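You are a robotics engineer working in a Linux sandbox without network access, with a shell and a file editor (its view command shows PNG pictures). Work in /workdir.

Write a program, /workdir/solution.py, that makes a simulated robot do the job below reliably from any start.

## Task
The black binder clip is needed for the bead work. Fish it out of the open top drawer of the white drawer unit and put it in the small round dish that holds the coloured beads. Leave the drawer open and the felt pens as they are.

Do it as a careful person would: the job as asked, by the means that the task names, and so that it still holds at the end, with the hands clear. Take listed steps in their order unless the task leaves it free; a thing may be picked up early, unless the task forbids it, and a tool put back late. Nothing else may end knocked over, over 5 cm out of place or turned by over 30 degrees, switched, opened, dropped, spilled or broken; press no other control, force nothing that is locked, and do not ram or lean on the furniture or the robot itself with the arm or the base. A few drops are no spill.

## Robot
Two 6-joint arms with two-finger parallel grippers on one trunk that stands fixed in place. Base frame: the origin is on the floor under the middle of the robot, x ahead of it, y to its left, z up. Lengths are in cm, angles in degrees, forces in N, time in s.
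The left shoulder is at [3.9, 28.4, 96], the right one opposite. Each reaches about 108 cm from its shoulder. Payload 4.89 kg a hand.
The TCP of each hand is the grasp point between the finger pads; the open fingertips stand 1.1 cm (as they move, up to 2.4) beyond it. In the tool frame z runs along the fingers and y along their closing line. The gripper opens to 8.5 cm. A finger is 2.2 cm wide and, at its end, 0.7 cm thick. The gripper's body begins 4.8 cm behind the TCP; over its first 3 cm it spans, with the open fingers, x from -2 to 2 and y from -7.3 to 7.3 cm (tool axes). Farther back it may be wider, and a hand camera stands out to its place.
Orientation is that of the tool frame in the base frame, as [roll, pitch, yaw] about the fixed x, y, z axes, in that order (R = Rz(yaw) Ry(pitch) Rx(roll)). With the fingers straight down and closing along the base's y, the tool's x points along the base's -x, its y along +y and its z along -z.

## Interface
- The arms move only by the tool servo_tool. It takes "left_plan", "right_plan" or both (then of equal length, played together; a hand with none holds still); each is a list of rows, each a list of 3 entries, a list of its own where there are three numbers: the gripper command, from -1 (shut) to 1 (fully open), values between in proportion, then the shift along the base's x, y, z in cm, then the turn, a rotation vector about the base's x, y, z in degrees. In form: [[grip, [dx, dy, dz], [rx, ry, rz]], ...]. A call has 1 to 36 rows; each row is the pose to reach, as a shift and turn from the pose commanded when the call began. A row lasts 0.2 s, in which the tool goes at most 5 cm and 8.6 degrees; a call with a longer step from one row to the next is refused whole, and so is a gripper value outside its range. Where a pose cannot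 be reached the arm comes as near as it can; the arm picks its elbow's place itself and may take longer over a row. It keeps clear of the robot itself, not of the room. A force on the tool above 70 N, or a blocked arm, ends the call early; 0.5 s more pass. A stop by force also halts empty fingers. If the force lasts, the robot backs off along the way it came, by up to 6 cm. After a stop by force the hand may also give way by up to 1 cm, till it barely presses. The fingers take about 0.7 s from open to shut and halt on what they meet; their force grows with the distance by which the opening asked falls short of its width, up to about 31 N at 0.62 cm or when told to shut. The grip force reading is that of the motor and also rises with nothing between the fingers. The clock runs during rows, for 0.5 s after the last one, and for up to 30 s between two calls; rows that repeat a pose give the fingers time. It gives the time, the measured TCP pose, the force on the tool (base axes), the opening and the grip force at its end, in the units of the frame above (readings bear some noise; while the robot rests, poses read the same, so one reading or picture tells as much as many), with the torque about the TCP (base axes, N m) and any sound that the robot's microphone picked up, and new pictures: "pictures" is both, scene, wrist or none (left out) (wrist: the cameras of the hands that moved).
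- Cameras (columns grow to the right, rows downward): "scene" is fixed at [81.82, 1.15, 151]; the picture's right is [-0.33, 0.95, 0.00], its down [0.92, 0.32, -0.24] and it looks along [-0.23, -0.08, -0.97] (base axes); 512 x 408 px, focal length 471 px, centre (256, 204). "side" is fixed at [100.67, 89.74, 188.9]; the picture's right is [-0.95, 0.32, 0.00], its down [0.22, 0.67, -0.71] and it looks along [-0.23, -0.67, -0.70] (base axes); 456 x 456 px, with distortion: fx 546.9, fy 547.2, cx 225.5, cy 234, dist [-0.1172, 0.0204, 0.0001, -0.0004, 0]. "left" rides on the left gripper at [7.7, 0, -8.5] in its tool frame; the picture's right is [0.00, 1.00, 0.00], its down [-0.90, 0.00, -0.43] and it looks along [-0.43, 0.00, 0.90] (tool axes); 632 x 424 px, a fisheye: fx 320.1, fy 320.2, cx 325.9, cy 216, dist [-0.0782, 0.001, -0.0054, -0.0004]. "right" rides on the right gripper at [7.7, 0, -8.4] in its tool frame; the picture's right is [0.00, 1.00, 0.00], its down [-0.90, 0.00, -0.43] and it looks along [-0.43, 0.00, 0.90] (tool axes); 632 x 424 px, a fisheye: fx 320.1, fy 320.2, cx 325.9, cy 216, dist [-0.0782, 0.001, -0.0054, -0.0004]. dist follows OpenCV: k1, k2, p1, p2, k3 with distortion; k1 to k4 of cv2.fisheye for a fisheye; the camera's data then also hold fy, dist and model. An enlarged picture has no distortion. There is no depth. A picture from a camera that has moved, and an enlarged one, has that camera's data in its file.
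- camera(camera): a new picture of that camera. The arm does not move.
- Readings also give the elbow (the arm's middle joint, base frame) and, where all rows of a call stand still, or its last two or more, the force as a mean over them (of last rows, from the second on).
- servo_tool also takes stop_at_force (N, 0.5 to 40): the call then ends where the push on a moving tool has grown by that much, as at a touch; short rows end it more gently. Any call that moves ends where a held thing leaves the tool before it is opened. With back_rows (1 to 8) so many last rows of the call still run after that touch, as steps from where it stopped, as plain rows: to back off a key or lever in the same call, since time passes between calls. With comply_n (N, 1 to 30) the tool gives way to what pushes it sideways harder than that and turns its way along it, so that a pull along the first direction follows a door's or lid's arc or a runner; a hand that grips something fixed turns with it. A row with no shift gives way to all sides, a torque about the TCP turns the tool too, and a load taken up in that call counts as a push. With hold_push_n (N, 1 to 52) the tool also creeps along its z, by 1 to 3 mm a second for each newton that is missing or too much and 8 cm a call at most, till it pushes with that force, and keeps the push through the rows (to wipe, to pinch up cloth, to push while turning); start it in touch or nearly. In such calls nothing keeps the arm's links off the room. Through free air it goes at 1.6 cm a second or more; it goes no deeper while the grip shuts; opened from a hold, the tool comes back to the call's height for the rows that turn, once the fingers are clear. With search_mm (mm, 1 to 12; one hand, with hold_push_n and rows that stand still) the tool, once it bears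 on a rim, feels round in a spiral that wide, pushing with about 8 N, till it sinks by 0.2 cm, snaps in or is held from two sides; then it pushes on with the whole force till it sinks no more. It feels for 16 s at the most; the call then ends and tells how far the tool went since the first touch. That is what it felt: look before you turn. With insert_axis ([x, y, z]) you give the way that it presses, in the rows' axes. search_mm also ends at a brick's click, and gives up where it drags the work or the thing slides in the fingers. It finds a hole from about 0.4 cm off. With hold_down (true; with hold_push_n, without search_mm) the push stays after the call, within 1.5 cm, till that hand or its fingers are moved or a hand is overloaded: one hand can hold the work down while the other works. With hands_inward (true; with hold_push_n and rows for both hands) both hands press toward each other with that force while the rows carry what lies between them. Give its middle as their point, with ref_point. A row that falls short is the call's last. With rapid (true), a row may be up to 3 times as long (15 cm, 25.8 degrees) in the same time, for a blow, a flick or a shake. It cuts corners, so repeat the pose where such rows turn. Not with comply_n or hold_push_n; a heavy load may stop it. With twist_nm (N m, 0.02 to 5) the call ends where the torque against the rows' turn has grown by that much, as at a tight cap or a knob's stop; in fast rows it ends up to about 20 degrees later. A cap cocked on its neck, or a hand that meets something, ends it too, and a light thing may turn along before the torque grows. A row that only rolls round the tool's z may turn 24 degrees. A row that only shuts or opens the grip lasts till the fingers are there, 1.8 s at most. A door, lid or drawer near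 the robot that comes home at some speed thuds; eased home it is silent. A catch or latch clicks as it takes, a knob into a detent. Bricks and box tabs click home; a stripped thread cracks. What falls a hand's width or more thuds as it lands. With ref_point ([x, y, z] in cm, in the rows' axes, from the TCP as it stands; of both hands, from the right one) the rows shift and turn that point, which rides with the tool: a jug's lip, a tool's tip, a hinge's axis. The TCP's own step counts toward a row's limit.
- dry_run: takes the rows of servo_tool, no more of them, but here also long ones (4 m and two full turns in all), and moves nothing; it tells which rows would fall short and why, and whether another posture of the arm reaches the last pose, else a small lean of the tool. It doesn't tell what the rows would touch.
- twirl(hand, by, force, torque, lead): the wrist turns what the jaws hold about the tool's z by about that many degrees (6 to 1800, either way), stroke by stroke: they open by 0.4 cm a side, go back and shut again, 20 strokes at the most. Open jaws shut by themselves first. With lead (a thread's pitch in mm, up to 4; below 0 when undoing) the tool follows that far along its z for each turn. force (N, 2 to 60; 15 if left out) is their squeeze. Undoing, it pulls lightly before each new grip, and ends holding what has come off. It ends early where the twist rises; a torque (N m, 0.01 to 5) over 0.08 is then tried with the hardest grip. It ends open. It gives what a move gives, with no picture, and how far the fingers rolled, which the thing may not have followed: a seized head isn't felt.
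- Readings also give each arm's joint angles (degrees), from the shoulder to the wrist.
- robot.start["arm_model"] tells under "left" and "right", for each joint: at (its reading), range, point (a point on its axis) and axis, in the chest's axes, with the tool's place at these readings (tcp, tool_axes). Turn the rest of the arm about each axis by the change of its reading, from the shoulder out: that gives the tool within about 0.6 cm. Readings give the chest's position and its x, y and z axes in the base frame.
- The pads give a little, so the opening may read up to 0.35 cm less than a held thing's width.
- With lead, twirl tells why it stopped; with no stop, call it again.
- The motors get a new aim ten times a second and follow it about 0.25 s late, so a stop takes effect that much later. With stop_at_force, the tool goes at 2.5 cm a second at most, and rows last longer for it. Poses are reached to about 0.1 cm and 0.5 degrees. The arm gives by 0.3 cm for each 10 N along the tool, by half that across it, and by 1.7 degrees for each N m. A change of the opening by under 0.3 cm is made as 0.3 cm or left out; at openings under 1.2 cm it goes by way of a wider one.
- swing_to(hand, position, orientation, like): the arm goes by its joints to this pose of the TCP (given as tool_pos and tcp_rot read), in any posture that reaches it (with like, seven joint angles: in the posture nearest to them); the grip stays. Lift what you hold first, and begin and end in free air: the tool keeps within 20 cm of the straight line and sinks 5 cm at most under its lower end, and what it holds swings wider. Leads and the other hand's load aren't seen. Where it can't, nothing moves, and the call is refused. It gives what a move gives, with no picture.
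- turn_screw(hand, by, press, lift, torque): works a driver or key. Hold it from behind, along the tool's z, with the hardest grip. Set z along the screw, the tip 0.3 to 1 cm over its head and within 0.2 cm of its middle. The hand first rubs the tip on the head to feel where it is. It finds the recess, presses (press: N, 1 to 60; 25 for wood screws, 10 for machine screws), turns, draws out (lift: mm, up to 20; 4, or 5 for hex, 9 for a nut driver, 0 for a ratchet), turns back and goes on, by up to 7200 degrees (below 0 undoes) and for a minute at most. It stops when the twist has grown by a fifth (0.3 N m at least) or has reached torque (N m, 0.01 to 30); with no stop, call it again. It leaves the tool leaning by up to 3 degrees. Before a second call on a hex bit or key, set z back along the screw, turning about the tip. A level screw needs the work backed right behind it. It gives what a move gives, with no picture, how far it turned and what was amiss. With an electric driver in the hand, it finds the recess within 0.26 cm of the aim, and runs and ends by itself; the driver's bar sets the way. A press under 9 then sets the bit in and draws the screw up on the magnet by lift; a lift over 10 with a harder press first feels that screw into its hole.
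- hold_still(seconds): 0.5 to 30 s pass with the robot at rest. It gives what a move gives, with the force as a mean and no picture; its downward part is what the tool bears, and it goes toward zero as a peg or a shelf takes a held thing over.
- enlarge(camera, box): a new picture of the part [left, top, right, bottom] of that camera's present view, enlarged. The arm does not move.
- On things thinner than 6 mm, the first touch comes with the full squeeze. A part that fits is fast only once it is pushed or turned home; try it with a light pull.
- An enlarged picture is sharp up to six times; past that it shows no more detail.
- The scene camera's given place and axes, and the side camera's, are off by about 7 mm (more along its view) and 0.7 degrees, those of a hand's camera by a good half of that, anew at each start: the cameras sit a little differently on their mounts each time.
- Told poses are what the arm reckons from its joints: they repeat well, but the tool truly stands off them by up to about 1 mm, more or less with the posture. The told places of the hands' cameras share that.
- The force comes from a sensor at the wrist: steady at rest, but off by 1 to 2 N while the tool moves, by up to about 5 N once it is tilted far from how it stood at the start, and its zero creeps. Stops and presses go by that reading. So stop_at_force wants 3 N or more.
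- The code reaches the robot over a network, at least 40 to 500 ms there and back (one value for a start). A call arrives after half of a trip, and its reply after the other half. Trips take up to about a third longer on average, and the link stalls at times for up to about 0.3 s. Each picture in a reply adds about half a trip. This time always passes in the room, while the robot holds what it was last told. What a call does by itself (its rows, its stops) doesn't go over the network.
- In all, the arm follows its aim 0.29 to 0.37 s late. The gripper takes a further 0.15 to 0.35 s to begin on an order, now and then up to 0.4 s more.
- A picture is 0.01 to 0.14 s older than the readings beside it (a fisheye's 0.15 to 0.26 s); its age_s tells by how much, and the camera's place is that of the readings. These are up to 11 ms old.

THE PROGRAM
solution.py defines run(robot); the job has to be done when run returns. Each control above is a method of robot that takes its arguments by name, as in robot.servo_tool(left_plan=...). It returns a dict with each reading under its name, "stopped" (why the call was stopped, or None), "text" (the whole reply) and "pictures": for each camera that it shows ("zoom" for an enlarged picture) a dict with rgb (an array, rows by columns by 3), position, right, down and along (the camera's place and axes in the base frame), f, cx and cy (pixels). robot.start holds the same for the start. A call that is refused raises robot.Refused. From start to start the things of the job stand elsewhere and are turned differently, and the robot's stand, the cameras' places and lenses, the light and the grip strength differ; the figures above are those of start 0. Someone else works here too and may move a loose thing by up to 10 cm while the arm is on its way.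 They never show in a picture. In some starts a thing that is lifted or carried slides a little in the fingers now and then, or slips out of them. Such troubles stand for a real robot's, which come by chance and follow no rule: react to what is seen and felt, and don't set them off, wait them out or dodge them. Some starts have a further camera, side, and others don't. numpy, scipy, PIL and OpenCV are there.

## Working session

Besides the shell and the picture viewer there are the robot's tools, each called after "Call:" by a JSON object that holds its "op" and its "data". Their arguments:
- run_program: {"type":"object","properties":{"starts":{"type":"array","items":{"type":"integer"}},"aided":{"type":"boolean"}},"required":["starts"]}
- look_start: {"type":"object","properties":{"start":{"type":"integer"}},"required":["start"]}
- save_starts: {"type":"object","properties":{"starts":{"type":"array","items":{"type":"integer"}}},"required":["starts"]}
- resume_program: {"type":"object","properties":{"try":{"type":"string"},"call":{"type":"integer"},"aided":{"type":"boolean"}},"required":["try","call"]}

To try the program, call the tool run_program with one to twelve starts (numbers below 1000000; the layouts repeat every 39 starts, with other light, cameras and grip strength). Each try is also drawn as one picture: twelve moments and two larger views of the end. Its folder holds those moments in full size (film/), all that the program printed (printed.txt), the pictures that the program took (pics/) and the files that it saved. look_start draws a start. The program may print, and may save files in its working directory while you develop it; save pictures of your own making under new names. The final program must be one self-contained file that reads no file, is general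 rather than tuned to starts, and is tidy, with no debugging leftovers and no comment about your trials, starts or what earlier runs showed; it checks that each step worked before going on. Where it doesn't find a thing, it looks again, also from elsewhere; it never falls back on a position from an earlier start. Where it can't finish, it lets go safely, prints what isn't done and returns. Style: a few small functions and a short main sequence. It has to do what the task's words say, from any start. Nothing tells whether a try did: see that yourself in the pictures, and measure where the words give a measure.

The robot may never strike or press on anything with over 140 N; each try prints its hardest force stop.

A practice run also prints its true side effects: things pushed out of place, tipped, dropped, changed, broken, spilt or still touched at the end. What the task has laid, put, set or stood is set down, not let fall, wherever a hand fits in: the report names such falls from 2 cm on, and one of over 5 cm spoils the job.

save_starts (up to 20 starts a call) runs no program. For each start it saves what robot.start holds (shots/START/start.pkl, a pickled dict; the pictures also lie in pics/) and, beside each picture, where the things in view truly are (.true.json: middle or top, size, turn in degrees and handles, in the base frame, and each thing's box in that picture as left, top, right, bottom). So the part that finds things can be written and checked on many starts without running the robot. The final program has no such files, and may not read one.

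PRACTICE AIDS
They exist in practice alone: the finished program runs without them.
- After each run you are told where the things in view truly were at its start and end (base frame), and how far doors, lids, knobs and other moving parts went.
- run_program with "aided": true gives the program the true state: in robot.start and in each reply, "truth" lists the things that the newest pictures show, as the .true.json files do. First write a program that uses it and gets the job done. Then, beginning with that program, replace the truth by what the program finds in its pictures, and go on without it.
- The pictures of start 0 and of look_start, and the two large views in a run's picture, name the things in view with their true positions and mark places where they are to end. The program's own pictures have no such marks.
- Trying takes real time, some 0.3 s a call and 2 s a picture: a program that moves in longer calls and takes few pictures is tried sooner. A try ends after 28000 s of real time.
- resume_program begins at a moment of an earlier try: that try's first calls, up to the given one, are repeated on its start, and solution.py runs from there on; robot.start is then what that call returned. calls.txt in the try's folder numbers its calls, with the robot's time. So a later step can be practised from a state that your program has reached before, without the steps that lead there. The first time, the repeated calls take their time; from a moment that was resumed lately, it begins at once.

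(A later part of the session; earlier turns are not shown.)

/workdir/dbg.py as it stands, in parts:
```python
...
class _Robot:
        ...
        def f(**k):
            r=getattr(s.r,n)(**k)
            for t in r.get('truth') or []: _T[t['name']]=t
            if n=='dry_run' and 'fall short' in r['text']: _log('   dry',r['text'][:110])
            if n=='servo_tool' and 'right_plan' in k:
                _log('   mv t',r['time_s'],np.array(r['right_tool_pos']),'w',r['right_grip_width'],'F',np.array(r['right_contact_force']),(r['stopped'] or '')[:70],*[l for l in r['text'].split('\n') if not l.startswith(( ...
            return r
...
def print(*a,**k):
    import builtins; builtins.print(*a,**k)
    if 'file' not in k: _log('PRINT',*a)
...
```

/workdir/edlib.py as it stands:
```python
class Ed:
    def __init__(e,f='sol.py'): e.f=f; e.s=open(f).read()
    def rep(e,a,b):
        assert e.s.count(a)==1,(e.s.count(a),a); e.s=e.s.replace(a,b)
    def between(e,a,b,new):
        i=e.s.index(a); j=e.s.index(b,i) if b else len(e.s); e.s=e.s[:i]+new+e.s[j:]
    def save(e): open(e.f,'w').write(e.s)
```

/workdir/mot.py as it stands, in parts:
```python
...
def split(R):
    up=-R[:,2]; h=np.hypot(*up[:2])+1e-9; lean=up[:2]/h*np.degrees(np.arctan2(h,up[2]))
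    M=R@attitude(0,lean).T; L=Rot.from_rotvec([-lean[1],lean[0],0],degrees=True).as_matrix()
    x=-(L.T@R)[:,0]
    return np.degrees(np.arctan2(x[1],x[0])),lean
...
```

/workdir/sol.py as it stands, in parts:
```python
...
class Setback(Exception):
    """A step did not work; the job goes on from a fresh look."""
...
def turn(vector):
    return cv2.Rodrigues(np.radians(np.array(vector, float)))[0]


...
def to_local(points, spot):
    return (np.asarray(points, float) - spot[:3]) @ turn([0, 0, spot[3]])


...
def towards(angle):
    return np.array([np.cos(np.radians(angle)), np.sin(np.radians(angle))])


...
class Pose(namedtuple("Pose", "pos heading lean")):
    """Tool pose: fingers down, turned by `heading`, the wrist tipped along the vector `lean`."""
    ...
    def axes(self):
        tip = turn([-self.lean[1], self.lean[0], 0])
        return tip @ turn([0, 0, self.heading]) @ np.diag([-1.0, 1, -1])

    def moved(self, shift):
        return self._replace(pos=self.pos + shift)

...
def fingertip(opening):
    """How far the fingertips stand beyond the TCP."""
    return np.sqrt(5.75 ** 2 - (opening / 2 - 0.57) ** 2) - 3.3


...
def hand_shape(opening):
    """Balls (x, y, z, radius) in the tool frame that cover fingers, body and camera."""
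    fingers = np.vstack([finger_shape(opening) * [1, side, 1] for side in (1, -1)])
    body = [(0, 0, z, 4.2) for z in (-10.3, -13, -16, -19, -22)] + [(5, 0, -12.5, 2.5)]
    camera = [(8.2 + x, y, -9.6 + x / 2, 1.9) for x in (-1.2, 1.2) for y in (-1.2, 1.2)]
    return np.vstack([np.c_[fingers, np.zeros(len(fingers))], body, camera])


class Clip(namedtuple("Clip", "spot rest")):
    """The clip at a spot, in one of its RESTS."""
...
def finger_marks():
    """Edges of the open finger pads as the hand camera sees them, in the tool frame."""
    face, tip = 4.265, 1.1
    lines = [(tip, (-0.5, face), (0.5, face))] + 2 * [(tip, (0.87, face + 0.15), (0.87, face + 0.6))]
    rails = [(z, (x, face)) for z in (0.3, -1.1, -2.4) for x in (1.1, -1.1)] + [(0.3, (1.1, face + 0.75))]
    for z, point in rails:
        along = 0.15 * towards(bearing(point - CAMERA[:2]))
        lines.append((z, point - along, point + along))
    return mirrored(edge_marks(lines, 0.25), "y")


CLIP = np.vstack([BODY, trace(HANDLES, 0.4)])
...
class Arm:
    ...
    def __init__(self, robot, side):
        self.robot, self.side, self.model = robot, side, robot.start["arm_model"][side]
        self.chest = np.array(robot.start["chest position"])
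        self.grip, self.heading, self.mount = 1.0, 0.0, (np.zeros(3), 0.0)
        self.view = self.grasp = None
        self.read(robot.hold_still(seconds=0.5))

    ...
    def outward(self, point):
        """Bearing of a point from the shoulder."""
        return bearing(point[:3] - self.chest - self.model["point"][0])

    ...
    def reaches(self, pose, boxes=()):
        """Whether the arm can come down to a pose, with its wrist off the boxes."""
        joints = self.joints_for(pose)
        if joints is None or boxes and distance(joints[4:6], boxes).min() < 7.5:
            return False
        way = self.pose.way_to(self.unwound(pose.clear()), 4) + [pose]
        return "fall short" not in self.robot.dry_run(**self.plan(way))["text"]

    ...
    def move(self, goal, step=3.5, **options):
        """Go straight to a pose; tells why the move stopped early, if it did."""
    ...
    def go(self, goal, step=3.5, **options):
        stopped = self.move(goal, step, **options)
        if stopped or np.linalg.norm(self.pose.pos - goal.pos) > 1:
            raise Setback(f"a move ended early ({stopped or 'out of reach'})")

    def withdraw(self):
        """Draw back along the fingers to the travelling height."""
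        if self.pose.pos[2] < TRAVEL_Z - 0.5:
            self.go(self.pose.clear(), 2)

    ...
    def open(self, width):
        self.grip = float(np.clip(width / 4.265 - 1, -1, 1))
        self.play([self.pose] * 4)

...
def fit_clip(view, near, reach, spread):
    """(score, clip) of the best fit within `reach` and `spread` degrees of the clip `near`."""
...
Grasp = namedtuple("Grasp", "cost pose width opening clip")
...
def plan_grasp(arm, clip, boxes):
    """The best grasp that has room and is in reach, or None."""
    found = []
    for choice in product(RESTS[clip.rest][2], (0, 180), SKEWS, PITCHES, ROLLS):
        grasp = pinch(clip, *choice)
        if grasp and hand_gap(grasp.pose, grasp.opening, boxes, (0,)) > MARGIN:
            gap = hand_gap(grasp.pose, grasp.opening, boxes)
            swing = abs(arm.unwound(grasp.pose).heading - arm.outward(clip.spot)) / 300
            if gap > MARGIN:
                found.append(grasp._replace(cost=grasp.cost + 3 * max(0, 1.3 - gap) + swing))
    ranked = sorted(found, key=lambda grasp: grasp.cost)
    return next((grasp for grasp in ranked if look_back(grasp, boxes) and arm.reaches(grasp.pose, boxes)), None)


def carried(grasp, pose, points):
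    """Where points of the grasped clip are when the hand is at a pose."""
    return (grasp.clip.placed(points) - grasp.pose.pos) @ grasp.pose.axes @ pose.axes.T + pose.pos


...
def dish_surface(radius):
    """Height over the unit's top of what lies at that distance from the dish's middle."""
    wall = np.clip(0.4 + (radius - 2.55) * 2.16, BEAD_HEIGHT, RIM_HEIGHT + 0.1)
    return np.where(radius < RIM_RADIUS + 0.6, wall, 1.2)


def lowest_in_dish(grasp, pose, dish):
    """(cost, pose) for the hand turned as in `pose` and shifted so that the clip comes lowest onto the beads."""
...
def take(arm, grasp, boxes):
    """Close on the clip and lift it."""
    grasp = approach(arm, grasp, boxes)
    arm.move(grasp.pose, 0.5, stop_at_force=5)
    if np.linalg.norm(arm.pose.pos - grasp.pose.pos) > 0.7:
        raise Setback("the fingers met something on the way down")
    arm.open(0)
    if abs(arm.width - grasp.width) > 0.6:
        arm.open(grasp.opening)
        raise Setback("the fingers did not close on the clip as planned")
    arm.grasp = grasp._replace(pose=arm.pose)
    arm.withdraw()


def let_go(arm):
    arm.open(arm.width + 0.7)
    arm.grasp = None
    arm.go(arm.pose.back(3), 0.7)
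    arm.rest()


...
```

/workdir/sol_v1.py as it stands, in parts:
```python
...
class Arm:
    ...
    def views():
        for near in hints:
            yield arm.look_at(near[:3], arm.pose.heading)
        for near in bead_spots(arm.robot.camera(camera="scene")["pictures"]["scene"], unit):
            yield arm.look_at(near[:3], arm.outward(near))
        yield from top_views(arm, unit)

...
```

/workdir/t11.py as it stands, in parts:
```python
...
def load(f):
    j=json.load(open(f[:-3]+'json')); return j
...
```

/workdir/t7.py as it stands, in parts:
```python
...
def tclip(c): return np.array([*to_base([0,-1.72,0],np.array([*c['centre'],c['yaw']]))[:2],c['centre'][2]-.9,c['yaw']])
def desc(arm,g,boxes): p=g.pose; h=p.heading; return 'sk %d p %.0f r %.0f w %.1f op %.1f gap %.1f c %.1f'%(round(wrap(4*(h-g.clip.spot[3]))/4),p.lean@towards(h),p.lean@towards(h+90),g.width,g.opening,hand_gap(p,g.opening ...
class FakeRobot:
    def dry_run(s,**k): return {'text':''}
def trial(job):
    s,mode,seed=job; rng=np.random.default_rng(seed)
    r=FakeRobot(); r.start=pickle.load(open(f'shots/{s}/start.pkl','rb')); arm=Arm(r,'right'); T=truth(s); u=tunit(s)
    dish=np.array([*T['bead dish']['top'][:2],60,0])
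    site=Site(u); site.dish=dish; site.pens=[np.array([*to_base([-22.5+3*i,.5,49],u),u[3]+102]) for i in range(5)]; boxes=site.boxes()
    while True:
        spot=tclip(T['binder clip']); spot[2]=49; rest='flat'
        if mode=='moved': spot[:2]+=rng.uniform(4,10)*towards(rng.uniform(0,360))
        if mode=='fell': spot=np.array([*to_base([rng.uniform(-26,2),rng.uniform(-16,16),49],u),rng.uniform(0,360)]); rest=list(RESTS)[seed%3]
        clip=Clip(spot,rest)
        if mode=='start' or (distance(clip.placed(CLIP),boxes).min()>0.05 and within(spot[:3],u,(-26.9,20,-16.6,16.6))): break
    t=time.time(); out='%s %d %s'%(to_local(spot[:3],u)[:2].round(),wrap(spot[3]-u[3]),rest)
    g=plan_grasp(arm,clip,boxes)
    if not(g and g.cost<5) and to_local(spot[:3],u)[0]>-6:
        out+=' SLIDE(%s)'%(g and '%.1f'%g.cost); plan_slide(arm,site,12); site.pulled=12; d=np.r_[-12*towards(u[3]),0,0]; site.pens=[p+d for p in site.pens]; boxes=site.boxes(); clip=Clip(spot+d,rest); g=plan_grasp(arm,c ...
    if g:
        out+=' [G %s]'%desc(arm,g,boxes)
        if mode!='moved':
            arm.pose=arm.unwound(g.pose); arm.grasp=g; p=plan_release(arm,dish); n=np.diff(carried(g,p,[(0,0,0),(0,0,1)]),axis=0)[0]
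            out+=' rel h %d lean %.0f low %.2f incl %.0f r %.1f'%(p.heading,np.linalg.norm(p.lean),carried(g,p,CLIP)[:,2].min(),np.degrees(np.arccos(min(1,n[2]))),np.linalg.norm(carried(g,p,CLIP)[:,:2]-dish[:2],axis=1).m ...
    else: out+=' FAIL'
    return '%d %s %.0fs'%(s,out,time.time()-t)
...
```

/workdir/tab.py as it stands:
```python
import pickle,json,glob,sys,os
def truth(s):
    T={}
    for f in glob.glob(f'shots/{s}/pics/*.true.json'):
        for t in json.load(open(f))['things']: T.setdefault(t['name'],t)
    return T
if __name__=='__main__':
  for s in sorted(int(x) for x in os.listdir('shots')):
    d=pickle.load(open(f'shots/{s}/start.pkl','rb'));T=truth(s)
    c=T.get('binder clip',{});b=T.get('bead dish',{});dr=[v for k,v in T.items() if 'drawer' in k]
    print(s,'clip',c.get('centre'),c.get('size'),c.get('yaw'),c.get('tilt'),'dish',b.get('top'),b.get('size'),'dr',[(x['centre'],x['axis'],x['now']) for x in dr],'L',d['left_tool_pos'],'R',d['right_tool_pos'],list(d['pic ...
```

View /workdir/m.png

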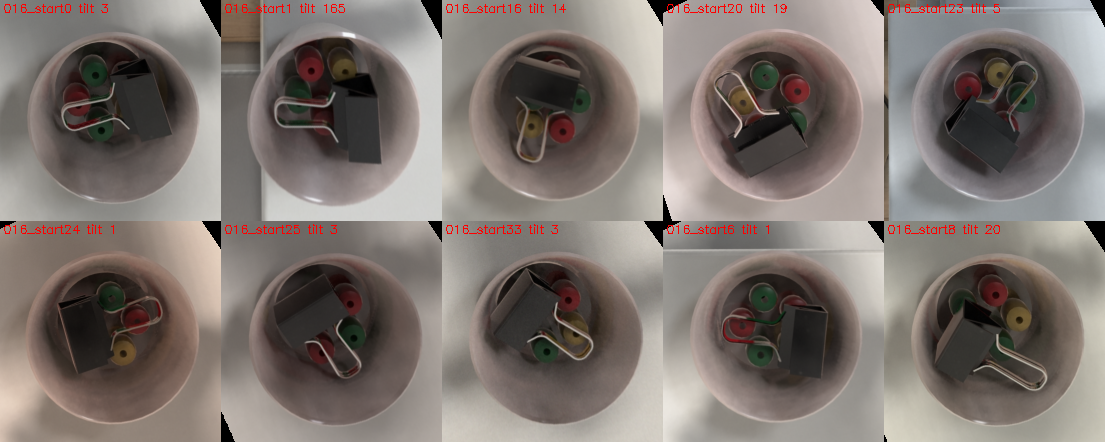

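```bash
cd /workdir && cat > ed.py <<'E'
from edlib import Ed
e=Ed()
e.between('PROFILE =','BODY =','''PROFILE = [(1.2, -0.28), (0.73, -0.03), (0.26, 0.22), (-0.21, 0.47), (-0.68, 0.72), (-0.74, 0.2), (-0.8, -0.3),
           (-0.87, -0.82), (-0.2, -0.66), (0.5, -0.5)]
''')
e.between('    bitten = y[','def look_back','''    bite = np.minimum(1.1 - np.abs(x), depth - z)
    firm = min(bite[y < swept.min() + 0.25].max(), bite[y > swept.max() - 0.25].max())
    if firm < 0.18:
        return None
    cost = drawback + abs(skew) / 6 + (pitch / 30) ** 2 + (roll / 6) ** 2 + 4 * max(0, 0.8 - firm)
    width = np.ptp(swept)
    return Grasp(cost, pose.moved(axes @ [0, middle, depth - fingertip(width)]), width, opening, clip)


''')
e.rep('90, y - 0.8) for y in (2.8, 3.4)]','90, 0) for y in (2.8, 3.4)]')
e.rep('0, 2.5) for x in (2.05, -2.05)]','0, 1.3) for x in (2.1, -2.1)]')
e.between('def lowest_in_dish','# ---------------------------------------------------------------- doing','''def lowest_in_dish(grasp, pose, dish):
    """(cost, pose) for the hand turned as in `pose` and shifted to bring the clip low over the middle of the beads."""
    hand, middle = hand_shape(round(grasp.width + 0.7, 1)), carried(grasp, pose, [0, 0.8, 0])
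    shape = np.vstack([carried(grasp, pose, CLIP), hand[:, :3] @ pose.axes.T + pose.pos]) - middle
    shifts = np.array(list(product(np.arange(-1.25, 1.3, 0.25), repeat=2)))
    radii = np.linalg.norm(shape[:, :2] + shifts[:, None], axis=2)
    heights = (dish_surface(radii) - shape[:, 2] + np.r_[np.zeros(len(CLIP)), hand[:, 3]]).max(1) + 0.1
    costs = heights + 3 * np.maximum(radii[:, :len(CLIP)].max(1), 3.05)
    index = costs.argmin()
    return costs[index], pose.moved(dish[:3] + [*shifts[index], heights[index]] - middle)


def plan_release(arm, dish):
    """The best pose in reach for letting go of the held clip."""
    grasp, found = arm.grasp, []
    for heading, pitch in product(arm.outward(dish) + np.arange(-170, 160, 10), range(-45, 46, 5)):
        lean = turn([0, 0, heading - grasp.pose.heading])[:2, :2] @ grasp.pose.lean
        tipped = pitch - lean @ towards(heading)
        cost, pose = lowest_in_dish(grasp, Pose(np.zeros(3), heading, lean + tipped * towards(heading)), dish)
        found.append((cost + (tipped / 50) ** 2 + abs(heading - arm.pose.heading) / 600, pose))
    for _, pose in sorted(found, key=lambda item: item[0]):
        if arm.reaches(pose):
            return pose
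    raise Setback("the dish is out of reach")


''')
e.between('    def go(self','    def withdraw','''    def go(self, goal, step=3.5, **options):
        """Go straight to a pose, and make sure of being there."""
        for _ in range(2):
            stopped = self.move(goal, step, **options)
            if stopped:
                raise Setback(stopped)
            if np.linalg.norm(self.pose.pos - goal.pos) < 0.6:
                return
        raise Setback("the hand did not get to its goal")

''')
e.rep('grasp.pose.pos) > 0.7:','grasp.pose.pos) > 0.3:')
e.save()
E
python3 ed.py && cat > t15.py <<'E'
import pickle,glob,sys,time,numpy as np,cv2,sol
from sol import *
from t7 import tclip
from multiprocessing import Pool
def one(f):
    V=[];E=[]
    for n,v,a,r,T in pickle.load(open(f,'rb')):
        if n=='fit_clip' and r[1][1]=='flat' and 'binder clip' in T and T['binder clip']['tilt']==0 and r[1][0][2]==49:
            t=tclip(T['binder clip']); t[2]=49
            if np.linalg.norm(r[1][0][:2]-t[:2])<1 and not any(np.allclose(v['position'],w,atol=.5) for w in V):
                V.append(v['position']); v=dict(v,rgb=v['rgb'].astype(np.float32))
                sc,c=fit_clip(v,Clip(r[1][0],'flat'),1,15); e=(c.spot-t)[:2]; ry=v['right'][:2]/np.linalg.norm(v['right'][:2]); rx=np.array([-ry[1],ry[0]])
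                cam=v['position']-t[:3]
                E.append([int(f.split('start')[1].split('/')[0]),r[0],sc,e@rx,e@ry,*to_local(c.spot[:3],t)[:2],cam[:2]@rx/cam[2],cam[:2]@ry/cam[2],cam[2],*(rx@turn([0,0,t[3]])[:2,:2]),*(ry@turn([0,0,t[3]])[:2,:2])])
    return E
if __name__=='__main__':
    E=np.array(sum(Pool().map(one,sorted(glob.glob('runs/01[35-9]*/views.pkl')+glob.glob('runs/0[2-9]*/views.pkl'))),[])); np.save('E.npy',E)
    np.set_printoptions(suppress=True,precision=2,linewidth=150)
    print('start old new ex ey cx cy tx ty h'); print(len(E),E[:,:10].mean(0),E[:,:10].std(0))
    for m in (E[:,9]>30,E[:,9]<30): print(m.sum(),E[m,:10].mean(0),E[m,:10].std(0))
    for s in np.unique(E[:,0]): print(int(s),(E[:,0]==s).sum(),E[E[:,0]==s][:,3:5].mean(0),E[E[:,0]==s][:,3:5].std(0))
    # model: tool-x const, tool-y const, height (ray slope), clip-y const
    A=np.vstack([np.c_[E[:,0]*0+1,E[:,0]*0,E[:,7],E[:,11]],np.c_[E[:,0]*0,E[:,0]*0+1,E[:,8],E[:,13]]]); b=np.r_[E[:,3],E[:,4]]
    x=np.linalg.lstsq(A,b,rcond=None)[0]; print(x,(b-A@x).std(),np.sqrt((b**2).mean()))
E
OMP_NUM_THREADS=1 python3 t15.py; OMP_NUM_THREADS=1 python3 t7.py start 39 | cut -c1-140
```

```text
start old new ex ey cx cy tx ty h
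55 [11.2   0.77  0.75  0.09  0.02 -0.02 -0.01  0.29  0.06 24.18] [9.55 0.09 0.09 0.17 0.12 0.12 0.19 0.38 0.14 8.7 ]
19 [12.68  0.76  0.74  0.1  -0.01 -0.02  0.    0.22  0.17 35.51] [9.94 0.08 0.08 0.17 0.13 0.12 0.2  0.2  0.2  0.36]
36 [10.42  0.77  0.76  0.08  0.04 -0.01 -0.01  0.32  0.01 18.2 ] [9.24 0.1  0.1  0.17 0.11 0.12 0.19 0.45 0.04 3.48]
0 2 [ 0.35 -0.11] [0.08 0.17]
1 7 [-0.12 -0.03] [0.07 0.08]
3 5 [-0.04  0.15] [0.07 0.06]
4 11 [0.22 0.1 ] [0.17 0.03]
6 3 [0.02 0.01] [0.09 0.02]
8 2 [0.04 0.08] [0.08 0.04]
12 3 [-0.01  0.08] [0.07 0.04]
14 3 [0.03 0.14] [0.21 0.12]
16 2 [-0.08 -0.19] [0.07 0.04]
20 2 [0.25 0.03] [0.   0.01]
22 5 [0.19 0.01] [0.08 0.05]
23 4 [ 0.13 -0.08] [0.09 0.11]
24 2 [0.07 0.04] [0.02 0.  ]
25 2 [ 0.13 -0.2 ] [0.04 0.01]
33 2 [ 0.15 -0.01] [0.02 0.13]
[ 0.13  0.03 -0.17  0.02] 0.1405523184545778 0.16073362378826916multiprocessing.pool.RemoteTraceback: 
"""
Traceback (most recent call last):
  File "/workdir/t7.py", line 16, in trial
    r=FakeRobot(); r.start=pickle.load(open(f'shots/{s}/start.pkl','rb')); arm=Arm(r,'right'); T=truth(s); u=tunit(s)
                                                                               ~~~^^^^^^^^^^^
  File "/workdir/sol.py", line 357, in __init__
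    self.read(robot.hold_still(seconds=0.5))
              ^^^^^^^^^^^^^^^^
AttributeError: 'FakeRobot' object has no attribute 'hold_still'
"""

The above exception was the direct cause of the following exception:

Traceback (most recent call last):
  File "/workdir/t7.py", line 39, in <module>
    for l in Pool().imap(trial,[(i%39,mode,i) for i in (range(n) if len(sys.argv)<4 else map(int,sys.argv[3:]))]): print(l,flush=True)
             ~~~~~~~~~~~^^^^^^^^^^^^^^^^^^^^^^^^^^^^^^^^^^^^^^^^^^^^^^^^^^^^^^^^^^^^^^^^^^^^^^^^^^^^^^^^^^^^^^^^^
AttributeError: 'FakeRobot' object has no attribute 'hold_still'
```

```bash
cd /workdir && cat > ed.py <<'E'
from edlib import Ed
e=Ed()
e.rep('(0.87, face + 0.15), (0.87, face + 0.6)','(0.77, face + 0.15), (0.77, face + 0.6)')
e.rep('for x in (2.1, -2.1)]','for x in (2.15, -2.15)]')
e.rep('''        self.view = self.grasp = None
''','''        self.view, self.grasp, self.missed = None, None, []
''')
e.rep('''                found.append(grasp._replace(cost=grasp.cost + 3 * max(0, 1.3 - gap) + swing))''','''                misses = sum(np.linalg.norm(pos - grasp.pose.pos) < 0.8 for pos in arm.missed)
                found.append(grasp._replace(cost=grasp.cost + 3 * max(0, 1.3 - gap) + swing + misses))''')
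e.between('    arm.move(grasp.pose, 0.5','def let_go','''    arm.move(grasp.pose, 0.5, stop_at_force=5)
    if np.linalg.norm(arm.pose.pos - grasp.pose.pos) < 0.3:
        arm.open(0)
        if abs(arm.width - grasp.width) < 0.6:
            arm.grasp = grasp._replace(pose=arm.pose)
            return arm.withdraw()
        arm.open(grasp.opening)
    arm.missed.append(grasp.pose.pos)
    raise Setback("the fingers did not get hold of the clip")


''')
e.save()
e=Ed('t7.py')
e.rep("class FakeRobot:\n","class FakeRobot:\n    def hold_still(s,**k): return s.start\n")
e.save()
E
python3 ed.py; OMP_NUM_THREADS=1 python3 t7.py start 39 | cut -c1-140 | sed 's/flat //; s/sk 0 //'
```

```text
0 [-14. -12.] 129 [G p 26 r 4 w 3.3 op 4.5 gap 1.3 c 1.8] rel h 101 lean 16 low 61.70 incl 11 r 3.1 4s
1 [-4. -0.] 165 [G p 0 r 0 w 2.1 op 3.3 gap 1.8 c 2.9] rel h -142 lean 25 low 61.70 incl 25 r 3.0 4s
2 [-13.  -9.] 87 [G p 0 r 0 w 3.2 op 4.4 gap 2.0 c 0.1] rel h -47 lean 5 low 61.91 incl 5 r 3.1 5s
3 [ -1. -13.] 127 SLIDE(None) [G p 0 r 0 w 2.1 op 3.3 gap 1.2 c 3.3] rel h -94 lean 20 low 61.70 incl 20 r 3.0 3s
4 [-26.  -9.] -90 [G p 0 r 0 w 1.3 op 2.5 gap 2.0 c 2.3] rel h 171 lean 0 low 61.70 incl 0 r 3.0 2s
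5 [ -9. -12.] -143 [G p -18 r -0 w 3.2 op 4.4 gap 1.3 c 0.8] rel h -29 lean 10 low 61.70 incl 8 r 3.0 4s
6 [-15.  -6.] 125 [G p 0 r 0 w 1.3 op 2.5 gap 2.2 c 1.8] rel h 36 lean 0 low 61.70 incl 0 r 2.9 3s
7 [-22. -12.] -49 [G p 18 r 0 w 3.2 op 4.4 gap 1.2 c 1.5] rel h 113 lean 20 low 61.79 incl 2 r 2.9 2s
8 [ -5. -10.] -22 [G p 0 r 0 w 2.1 op 3.3 gap 2.0 c 2.9] rel h -55 lean 15 low 61.91 incl 15 r 3.0 2s
9 [-7. -8.] -158 [G p 26 r 0 w 3.2 op 4.4 gap 1.6 c 1.0] rel h 131 lean 20 low 61.70 incl 6 r 3.1 3s
10 [-4. -4.] -116 [G p -10 r -0 w 3.2 op 4.4 gap 1.2 c 0.6] rel h -42 lean 5 low 61.81 incl 5 r 3.1 2s
11 [-13. -11.] -147 [G p 0 r 0 w 3.2 op 4.4 gap 1.4 c 0.3] rel h -47 lean 5 low 61.92 incl 5 r 3.1 3s
12 [-7.  7.] -156 [G p 18 r 4 w 3.3 op 4.5 gap 1.3 c 1.5] rel h 122 lean 11 low 61.70 incl 8 r 3.0 3s
13 [-21. -11.] -28 [G p 0 r 0 w 1.3 op 2.5 gap 1.6 c 1.9] rel h 61 lean 0 low 61.70 incl 0 r 3.0 3s
14 [-15. -15.] 76 [G p 0 r 0 w 2.1 op 3.3 gap 1.5 c 2.9] rel h 77 lean 20 low 61.70 incl 20 r 3.0 2s
15 [-9. -9.] 99 [G p 0 r 0 w 3.2 op 4.4 gap 2.2 c 0.1] rel h 47 lean 5 low 61.92 incl 5 r 3.1 3s
16 [-14. -14.] -85 [G p 0 r 0 w 2.1 op 3.3 gap 2.9 c 3.0] rel h 91 lean 20 low 61.70 incl 20 r 3.0 2s
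17 [-22.  -7.] -73 [G p 10 r 0 w 3.2 op 4.4 gap 2.0 c 0.4] rel h 133 lean 15 low 61.70 incl 5 r 3.1 3s
18 [-20.  -8.] -63 [G p 10 r 0 w 3.2 op 4.4 gap 2.5 c 0.3] rel h -124 lean 20 low 61.70 incl 10 r 3.0 4s
19 [-6. -5.] 100 [G p 0 r 0 w 3.2 op 4.4 gap 1.3 c 0.1] rel h 42 lean 5 low 61.92 incl 5 r 3.1 3s
20 [ -6. -11.] 103 [G p 0 r 4 w 3.3 op 4.5 gap 0.7 c 2.7] rel h 17 lean 11 low 61.94 incl 10 r 3.0 2s
21 [-3.  6.] 63 [G p -26 r -0 w 3.2 op 4.4 gap 1.9 c 1.9] rel h 1 lean 30 low 61.75 incl 4 r 2.9 2s
22 [ -9. -14.] 36 [G p 0 r 0 w 1.3 op 2.5 gap 0.8 c 3.9] rel h -55 lean 5 low 61.70 incl 5 r 3.0 2s
23 [-3.  8.] 48 [G p 34 r -0 w 3.2 op 4.4 gap 1.0 c 3.9] rel h 149 lean 35 low 61.70 incl 1 r 2.9 2s
24 [-24. -10.] -63 [G p 0 r 0 w 1.3 op 2.5 gap 1.2 c 2.2] rel h 24 lean 0 low 61.70 incl 0 r 3.0 3s
25 [-22. -12.] -133 [G p 0 r 0 w 2.1 op 3.3 gap 1.2 c 3.0] rel h 43 lean 20 low 61.70 incl 20 r 3.0 2s
26 [-22.  -8.] -59 [G p 10 r -0 w 3.2 op 4.4 gap 1.6 c 0.3] rel h 85 lean 15 low 61.80 incl 5 r 2.9 4s
27 [-22.  -7.] -147 [G p 0 r 0 w 1.3 op 2.5 gap 1.4 c 2.5] rel h 123 lean 5 low 61.70 incl 5 r 3.0 2s
28 [-10. -11.] 13 [G p 0 r 0 w 3.2 op 4.4 gap 3.2 c 0.3] rel h 62 lean 10 low 62.19 incl 10 r 3.0 4s
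29 [-11. -10.] 50 [G p 0 r 0 w 3.2 op 4.4 gap 1.8 c 0.2] rel h -40 lean 5 low 61.93 incl 5 r 3.1 4s
30 [-4.  4.] -124 [G p -18 r 0 w 3.2 op 4.4 gap 1.5 c 0.8] rel h -34 lean 10 low 61.70 incl 8 r 3.0 3s
31 [-2. -1.] 104 [G p -18 r 0 w 3.2 op 4.4 gap 1.3 c 0.9] rel h 44 lean 25 low 61.70 incl 7 r 3.0 3s
32 [-10.  -7.] 102 [G p 0 r 0 w 3.2 op 4.4 gap 1.6 c 0.1] rel h 42 lean 5 low 61.91 incl 5 r 3.1 3s
33 [-3. -7.] -43 [G p 34 r -4 w 3.3 op 4.5 gap 1.0 c 4.1] rel h -147 lean 25 low 61.91 incl 9 r 3.0 2s
34 [ -8. -12.] 117 [G p 0 r 0 w 2.1 op 3.3 gap 1.5 c 3.0] rel h 97 lean 20 low 61.70 incl 20 r 3.0 2s
35 [-12. -10.] -153 [G p 0 r 0 w 3.2 op 4.4 gap 2.9 c 0.3] rel h 45 lean 5 low 61.89 incl 5 r 3.1 4s
36 [-14.  -8.] 24 [G p 0 r 0 w 3.2 op 4.4 gap 3.5 c 0.3] rel h 158 lean 10 low 61.71 incl 10 r 3.0 4s
37 [-20. -10.] -163 [G p -10 r 0 w 3.2 op 4.4 gap 1.1 c 1.1] rel h 91 lean 15 low 61.75 incl 5 r 2.9 4s
38 [-17. -10.] -102 [G p 18 r -4 w 3.3 op 4.5 gap 1.4 c 1.8] rel h 169 lean 6 low 61.70 incl 13 r 3.0 3s
```

```bash
cd /workdir && sed -i "s/if mode!='moved':/if mode=='start' or seed<12:/" t7.py && OMP_NUM_THREADS=1 python3 t7.py moved 312 > o_moved.txt; grep -c SLIDE o_moved.txt; grep -E "FAIL| c ([5-9]|[1-9][0-9])\." o_moved.txt | cut -c1-100
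```

```text
57
18 [-22. -14.] -63 flat FAIL 1s
27 [-24.  -3.] -147 flat FAIL 1s
18 [-21. -15.] -63 flat [G sk 0 p 0 r -8 w 2.0 op 3.2 gap 0.6 c 7.4] 1s
38 [-25. -13.] -102 flat FAIL 1s
18 [-23. -15.] -63 flat FAIL 1s
26 [-22. -14.] -59 flat FAIL 1s
7 [-14. -15.] -49 flat FAIL 1s
12 [-6. 14.] -156 flat FAIL 1s
16 [-24. -14.] -85 flat FAIL 1s
17 [-21. -15.] -73 flat [G sk 0 p 0 r -4 w 2.0 op 3.2 gap 0.7 c 5.5] 1s
21 [-6. 12.] 63 flat [G sk 0 p -34 r -0 w 2.1 op 3.3 gap 0.7 c 6.6] 1s
25 [-25.  -7.] -133 flat [G sk 15 p 0 r 0 w 1.6 op 2.8 gap 0.8 c 6.5] 1s
3 [  8. -11.] 127 flat SLIDE(None) [G sk 15 p -42 r -0 w 2.4 op 3.6 gap 1.4 c 8.2] 2s
7 [-17. -14.] -49 flat [G sk 15 p 0 r 0 w 1.6 op 2.8 gap 0.6 c 7.1] 1s
14 [ -7. -14.] 76 flat [G sk 0 p 10 r -8 w 2.0 op 3.2 gap 1.3 c 6.1] 1s
4 [-22. -14.] -90 flat [G sk 0 p -0 r -8 w 2.0 op 3.2 gap 1.3 c 5.3] 2s
7 [-25.  -7.] -49 flat [G sk -15 p 0 r 0 w 1.6 op 2.8 gap 0.6 c 7.0] 2s
24 [-20. -15.] -63 flat [G sk 0 p 0 r -4 w 2.0 op 3.2 gap 0.7 c 5.7] 1s
21 [-7. 13.] 63 flat FAIL 2s
24 [-25.  -6.] -63 flat [G sk -15 p 10 r 0 w 3.5 op 4.7 gap 0.8 c 7.0] 1s
36 [-21. -15.] 24 flat FAIL 1s
```

```bash
cd /workdir && OMP_NUM_THREADS=1 python3 t7.py fell 150 > o_fell.txt; head -12 o_fell.txt; grep -c SLIDE o_fell.txt; grep -E "FAIL| c ([5-9]|[1-9][0-9])\." o_fell.txt | cut -c1-100
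```

```text
0 [-8. -7.] 14 flat [G sk 0 p 0 r 0 w 3.2 op 4.4 gap 1.2 c 0.5] rel h 111 lean 10 low 61.71 incl 10 r 3.0 5s
1 [-12.  14.] 51 on its back FAIL 1s
2 [-19.  -6.] -66 on its end [G sk 0 p 10 r 0 w 5.2 op 6.4 gap 1.0 c 1.5] rel h 122 lean 5 low 62.51 incl 95 r 3.0 2s
3 [-24.  -8.] -26 flat [G sk 0 p 0 r 0 w 2.1 op 3.3 gap 1.7 c 3.1] rel h 105 lean 20 low 61.70 incl 20 r 3.0 3s
4 [0. 0.] -8 on its back SLIDE(None) [G sk 0 p 0 r 0 w 3.2 op 4.4 gap 4.6 c 0.1] rel h 81 lean 0 low 61.70 incl 96 r 2.1 5s
5 [-3. 10.] -174 on its end [G sk 0 p -18 r -0 w 5.2 op 6.4 gap 2.1 c 0.5] rel h 10 lean 10 low 62.62 incl 82 r 3.0 2s
6 [-11.  -5.] 132 flat [G sk 0 p 0 r 0 w 1.3 op 2.5 gap 2.5 c 1.9] rel h 46 lean 0 low 61.70 incl 0 r 2.9 4s
7 [-8. 13.] -80 on its back [G sk 15 p -42 r -4 w 1.3 op 2.5 gap 1.2 c 6.2] rel h 23 lean 45 low 61.70 incl 99 r 3.0 2s
8 [-17.  16.] 114 on its end FAIL 0s
9 [-2. -7.] -142 flat SLIDE(6.6) [G sk 0 p 0 r 0 w 3.2 op 4.4 gap 4.9 c 0.3] rel h -48 lean 5 low 61.93 incl 5 r 3.1 7s
10 [ 1. -9.] -61 on its back SLIDE(8.3) [G sk 0 p 0 r 0 w 3.2 op 4.4 gap 1.6 c 0.0] rel h 27 lean 0 low 61.70 incl 96 r 2.0 4s
11 [-25. -11.] -25 on its end FAIL 0s
51
1 [-12.  14.] 51 on its back FAIL 1s
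7 [-8. 13.] -80 on its back [G sk 15 p -42 r -4 w 1.3 op 2.5 gap 1.2 c 6.2] rel h 23 lean 45 low 61.
8 [-17.  16.] 114 on its end FAIL 0s
11 [-25. -11.] -25 on its end FAIL 0s
12 [-19.  14.] 68 flat FAIL 2s
17 [ -2. -11.] -159 on its end SLIDE(None) [G sk 30 p 26 r 0 w 5.0 op 6.2 gap 0.6 c 9.3] 1s
19 [-14.  14.] 98 on its back FAIL 1s
20 [-18. -14.] 18 on its end [G sk 30 p 34 r 4 w 5.1 op 6.3 gap 0.7 c 10.3] 0s
23 [-7.  5.] 46 on its end [G sk -15 p -18 r 0 w 5.0 op 6.2 gap 0.8 c 6.6] 0s
28 [-2. 12.] -84 on its back SLIDE(6.0) [G sk 15 p -42 r -4 w 1.3 op 2.5 gap 1.6 c 6.0] 2s
29 [-25.   0.] -173 on its end [G sk 0 p 42 r -8 w 5.4 op 6.6 gap 0.6 c 6.0] 0s
31 [ -1. -14.] -117 on its back SLIDE(None) FAIL 2s
35 [  1. -13.] 0 on its end SLIDE(10.3) [G sk 15 p 34 r 8 w 5.3 op 6.5 gap 0.6 c 7.6] 1s
7 [ -1. -14.] 98 on its back SLIDE(None) FAIL 2s
16 [-3. 12.] 78 on its back SLIDE(6.2) [G sk 0 p 26 r -8 w 3.5 op 4.7 gap 0.7 c 5.5] 2s
17 [ -6. -15.] -6 on its end SLIDE(None) FAIL 0s
22 [-6. -2.] 0 on its back [G sk -15 p 42 r -4 w 1.3 op 2.5 gap 1.4 c 6.4] 1s
23 [-9.  8.] -78 on its end FAIL 0s
26 [-20.  14.] -145 on its end FAIL 0s
29 [-8. 15.] -110 on its end FAIL 0s
37 [ -6. -14.] 111 on its back SLIDE(None) FAIL 2s
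0 [-3. -4.] -154 flat [G sk 0 p -34 r -0 w 2.1 op 3.3 gap 1.2 c 5.0] 2s
2 [ -5. -15.] 13 on its end SLIDE(None) FAIL 1s
7 [-25.  -1.] 166 on its back FAIL 1s
9 [-25. -13.] -41 flat [G sk -15 p 0 r 0 w 1.6 op 2.8 gap 0.6 c 6.9] 1s
11 [-10.   9.] -96 on its end FAIL 0s
14 [-17. -15.] -51 on its end [G sk -30 p 42 r 0 w 4.4 op 5.6 gap 0.8 c 11.1] 0s
19 [-7. -2.] -172 on its back [G sk 15 p 42 r 4 w 1.3 op 2.5 gap 2.0 c 6.2] 1s
20 [ 0. 11.] 25 on its end SLIDE(None) [G sk 30 p -18 r -4 w 5.1 op 6.3 gap 0.7 c 9.6] 1s
28 [  2. -15.] 44 on its back SLIDE(None) FAIL 2s
1 [ 0. 14.] 99 on its back SLIDE(None) FAIL 1s
6 [ -7. -14.] 79 flat [G sk 0 p 10 r -8 w 2.0 op 3.2 gap 1.2 c 6.3] 2s
13 [-13. -14.] 110 on its back FAIL 1s
19 [-22. -14.] 41 on its back FAIL 1s
22 [-24.  14.] 31 on its back FAIL 1s
26 [-14.  15.] -177 on its end FAIL 0s
32 [-5. -1.] 71 on its end SLIDE(None) [G sk -15 p 10 r -8 w 5.2 op 6.4 gap 0.6 c 8.7] 1s
```

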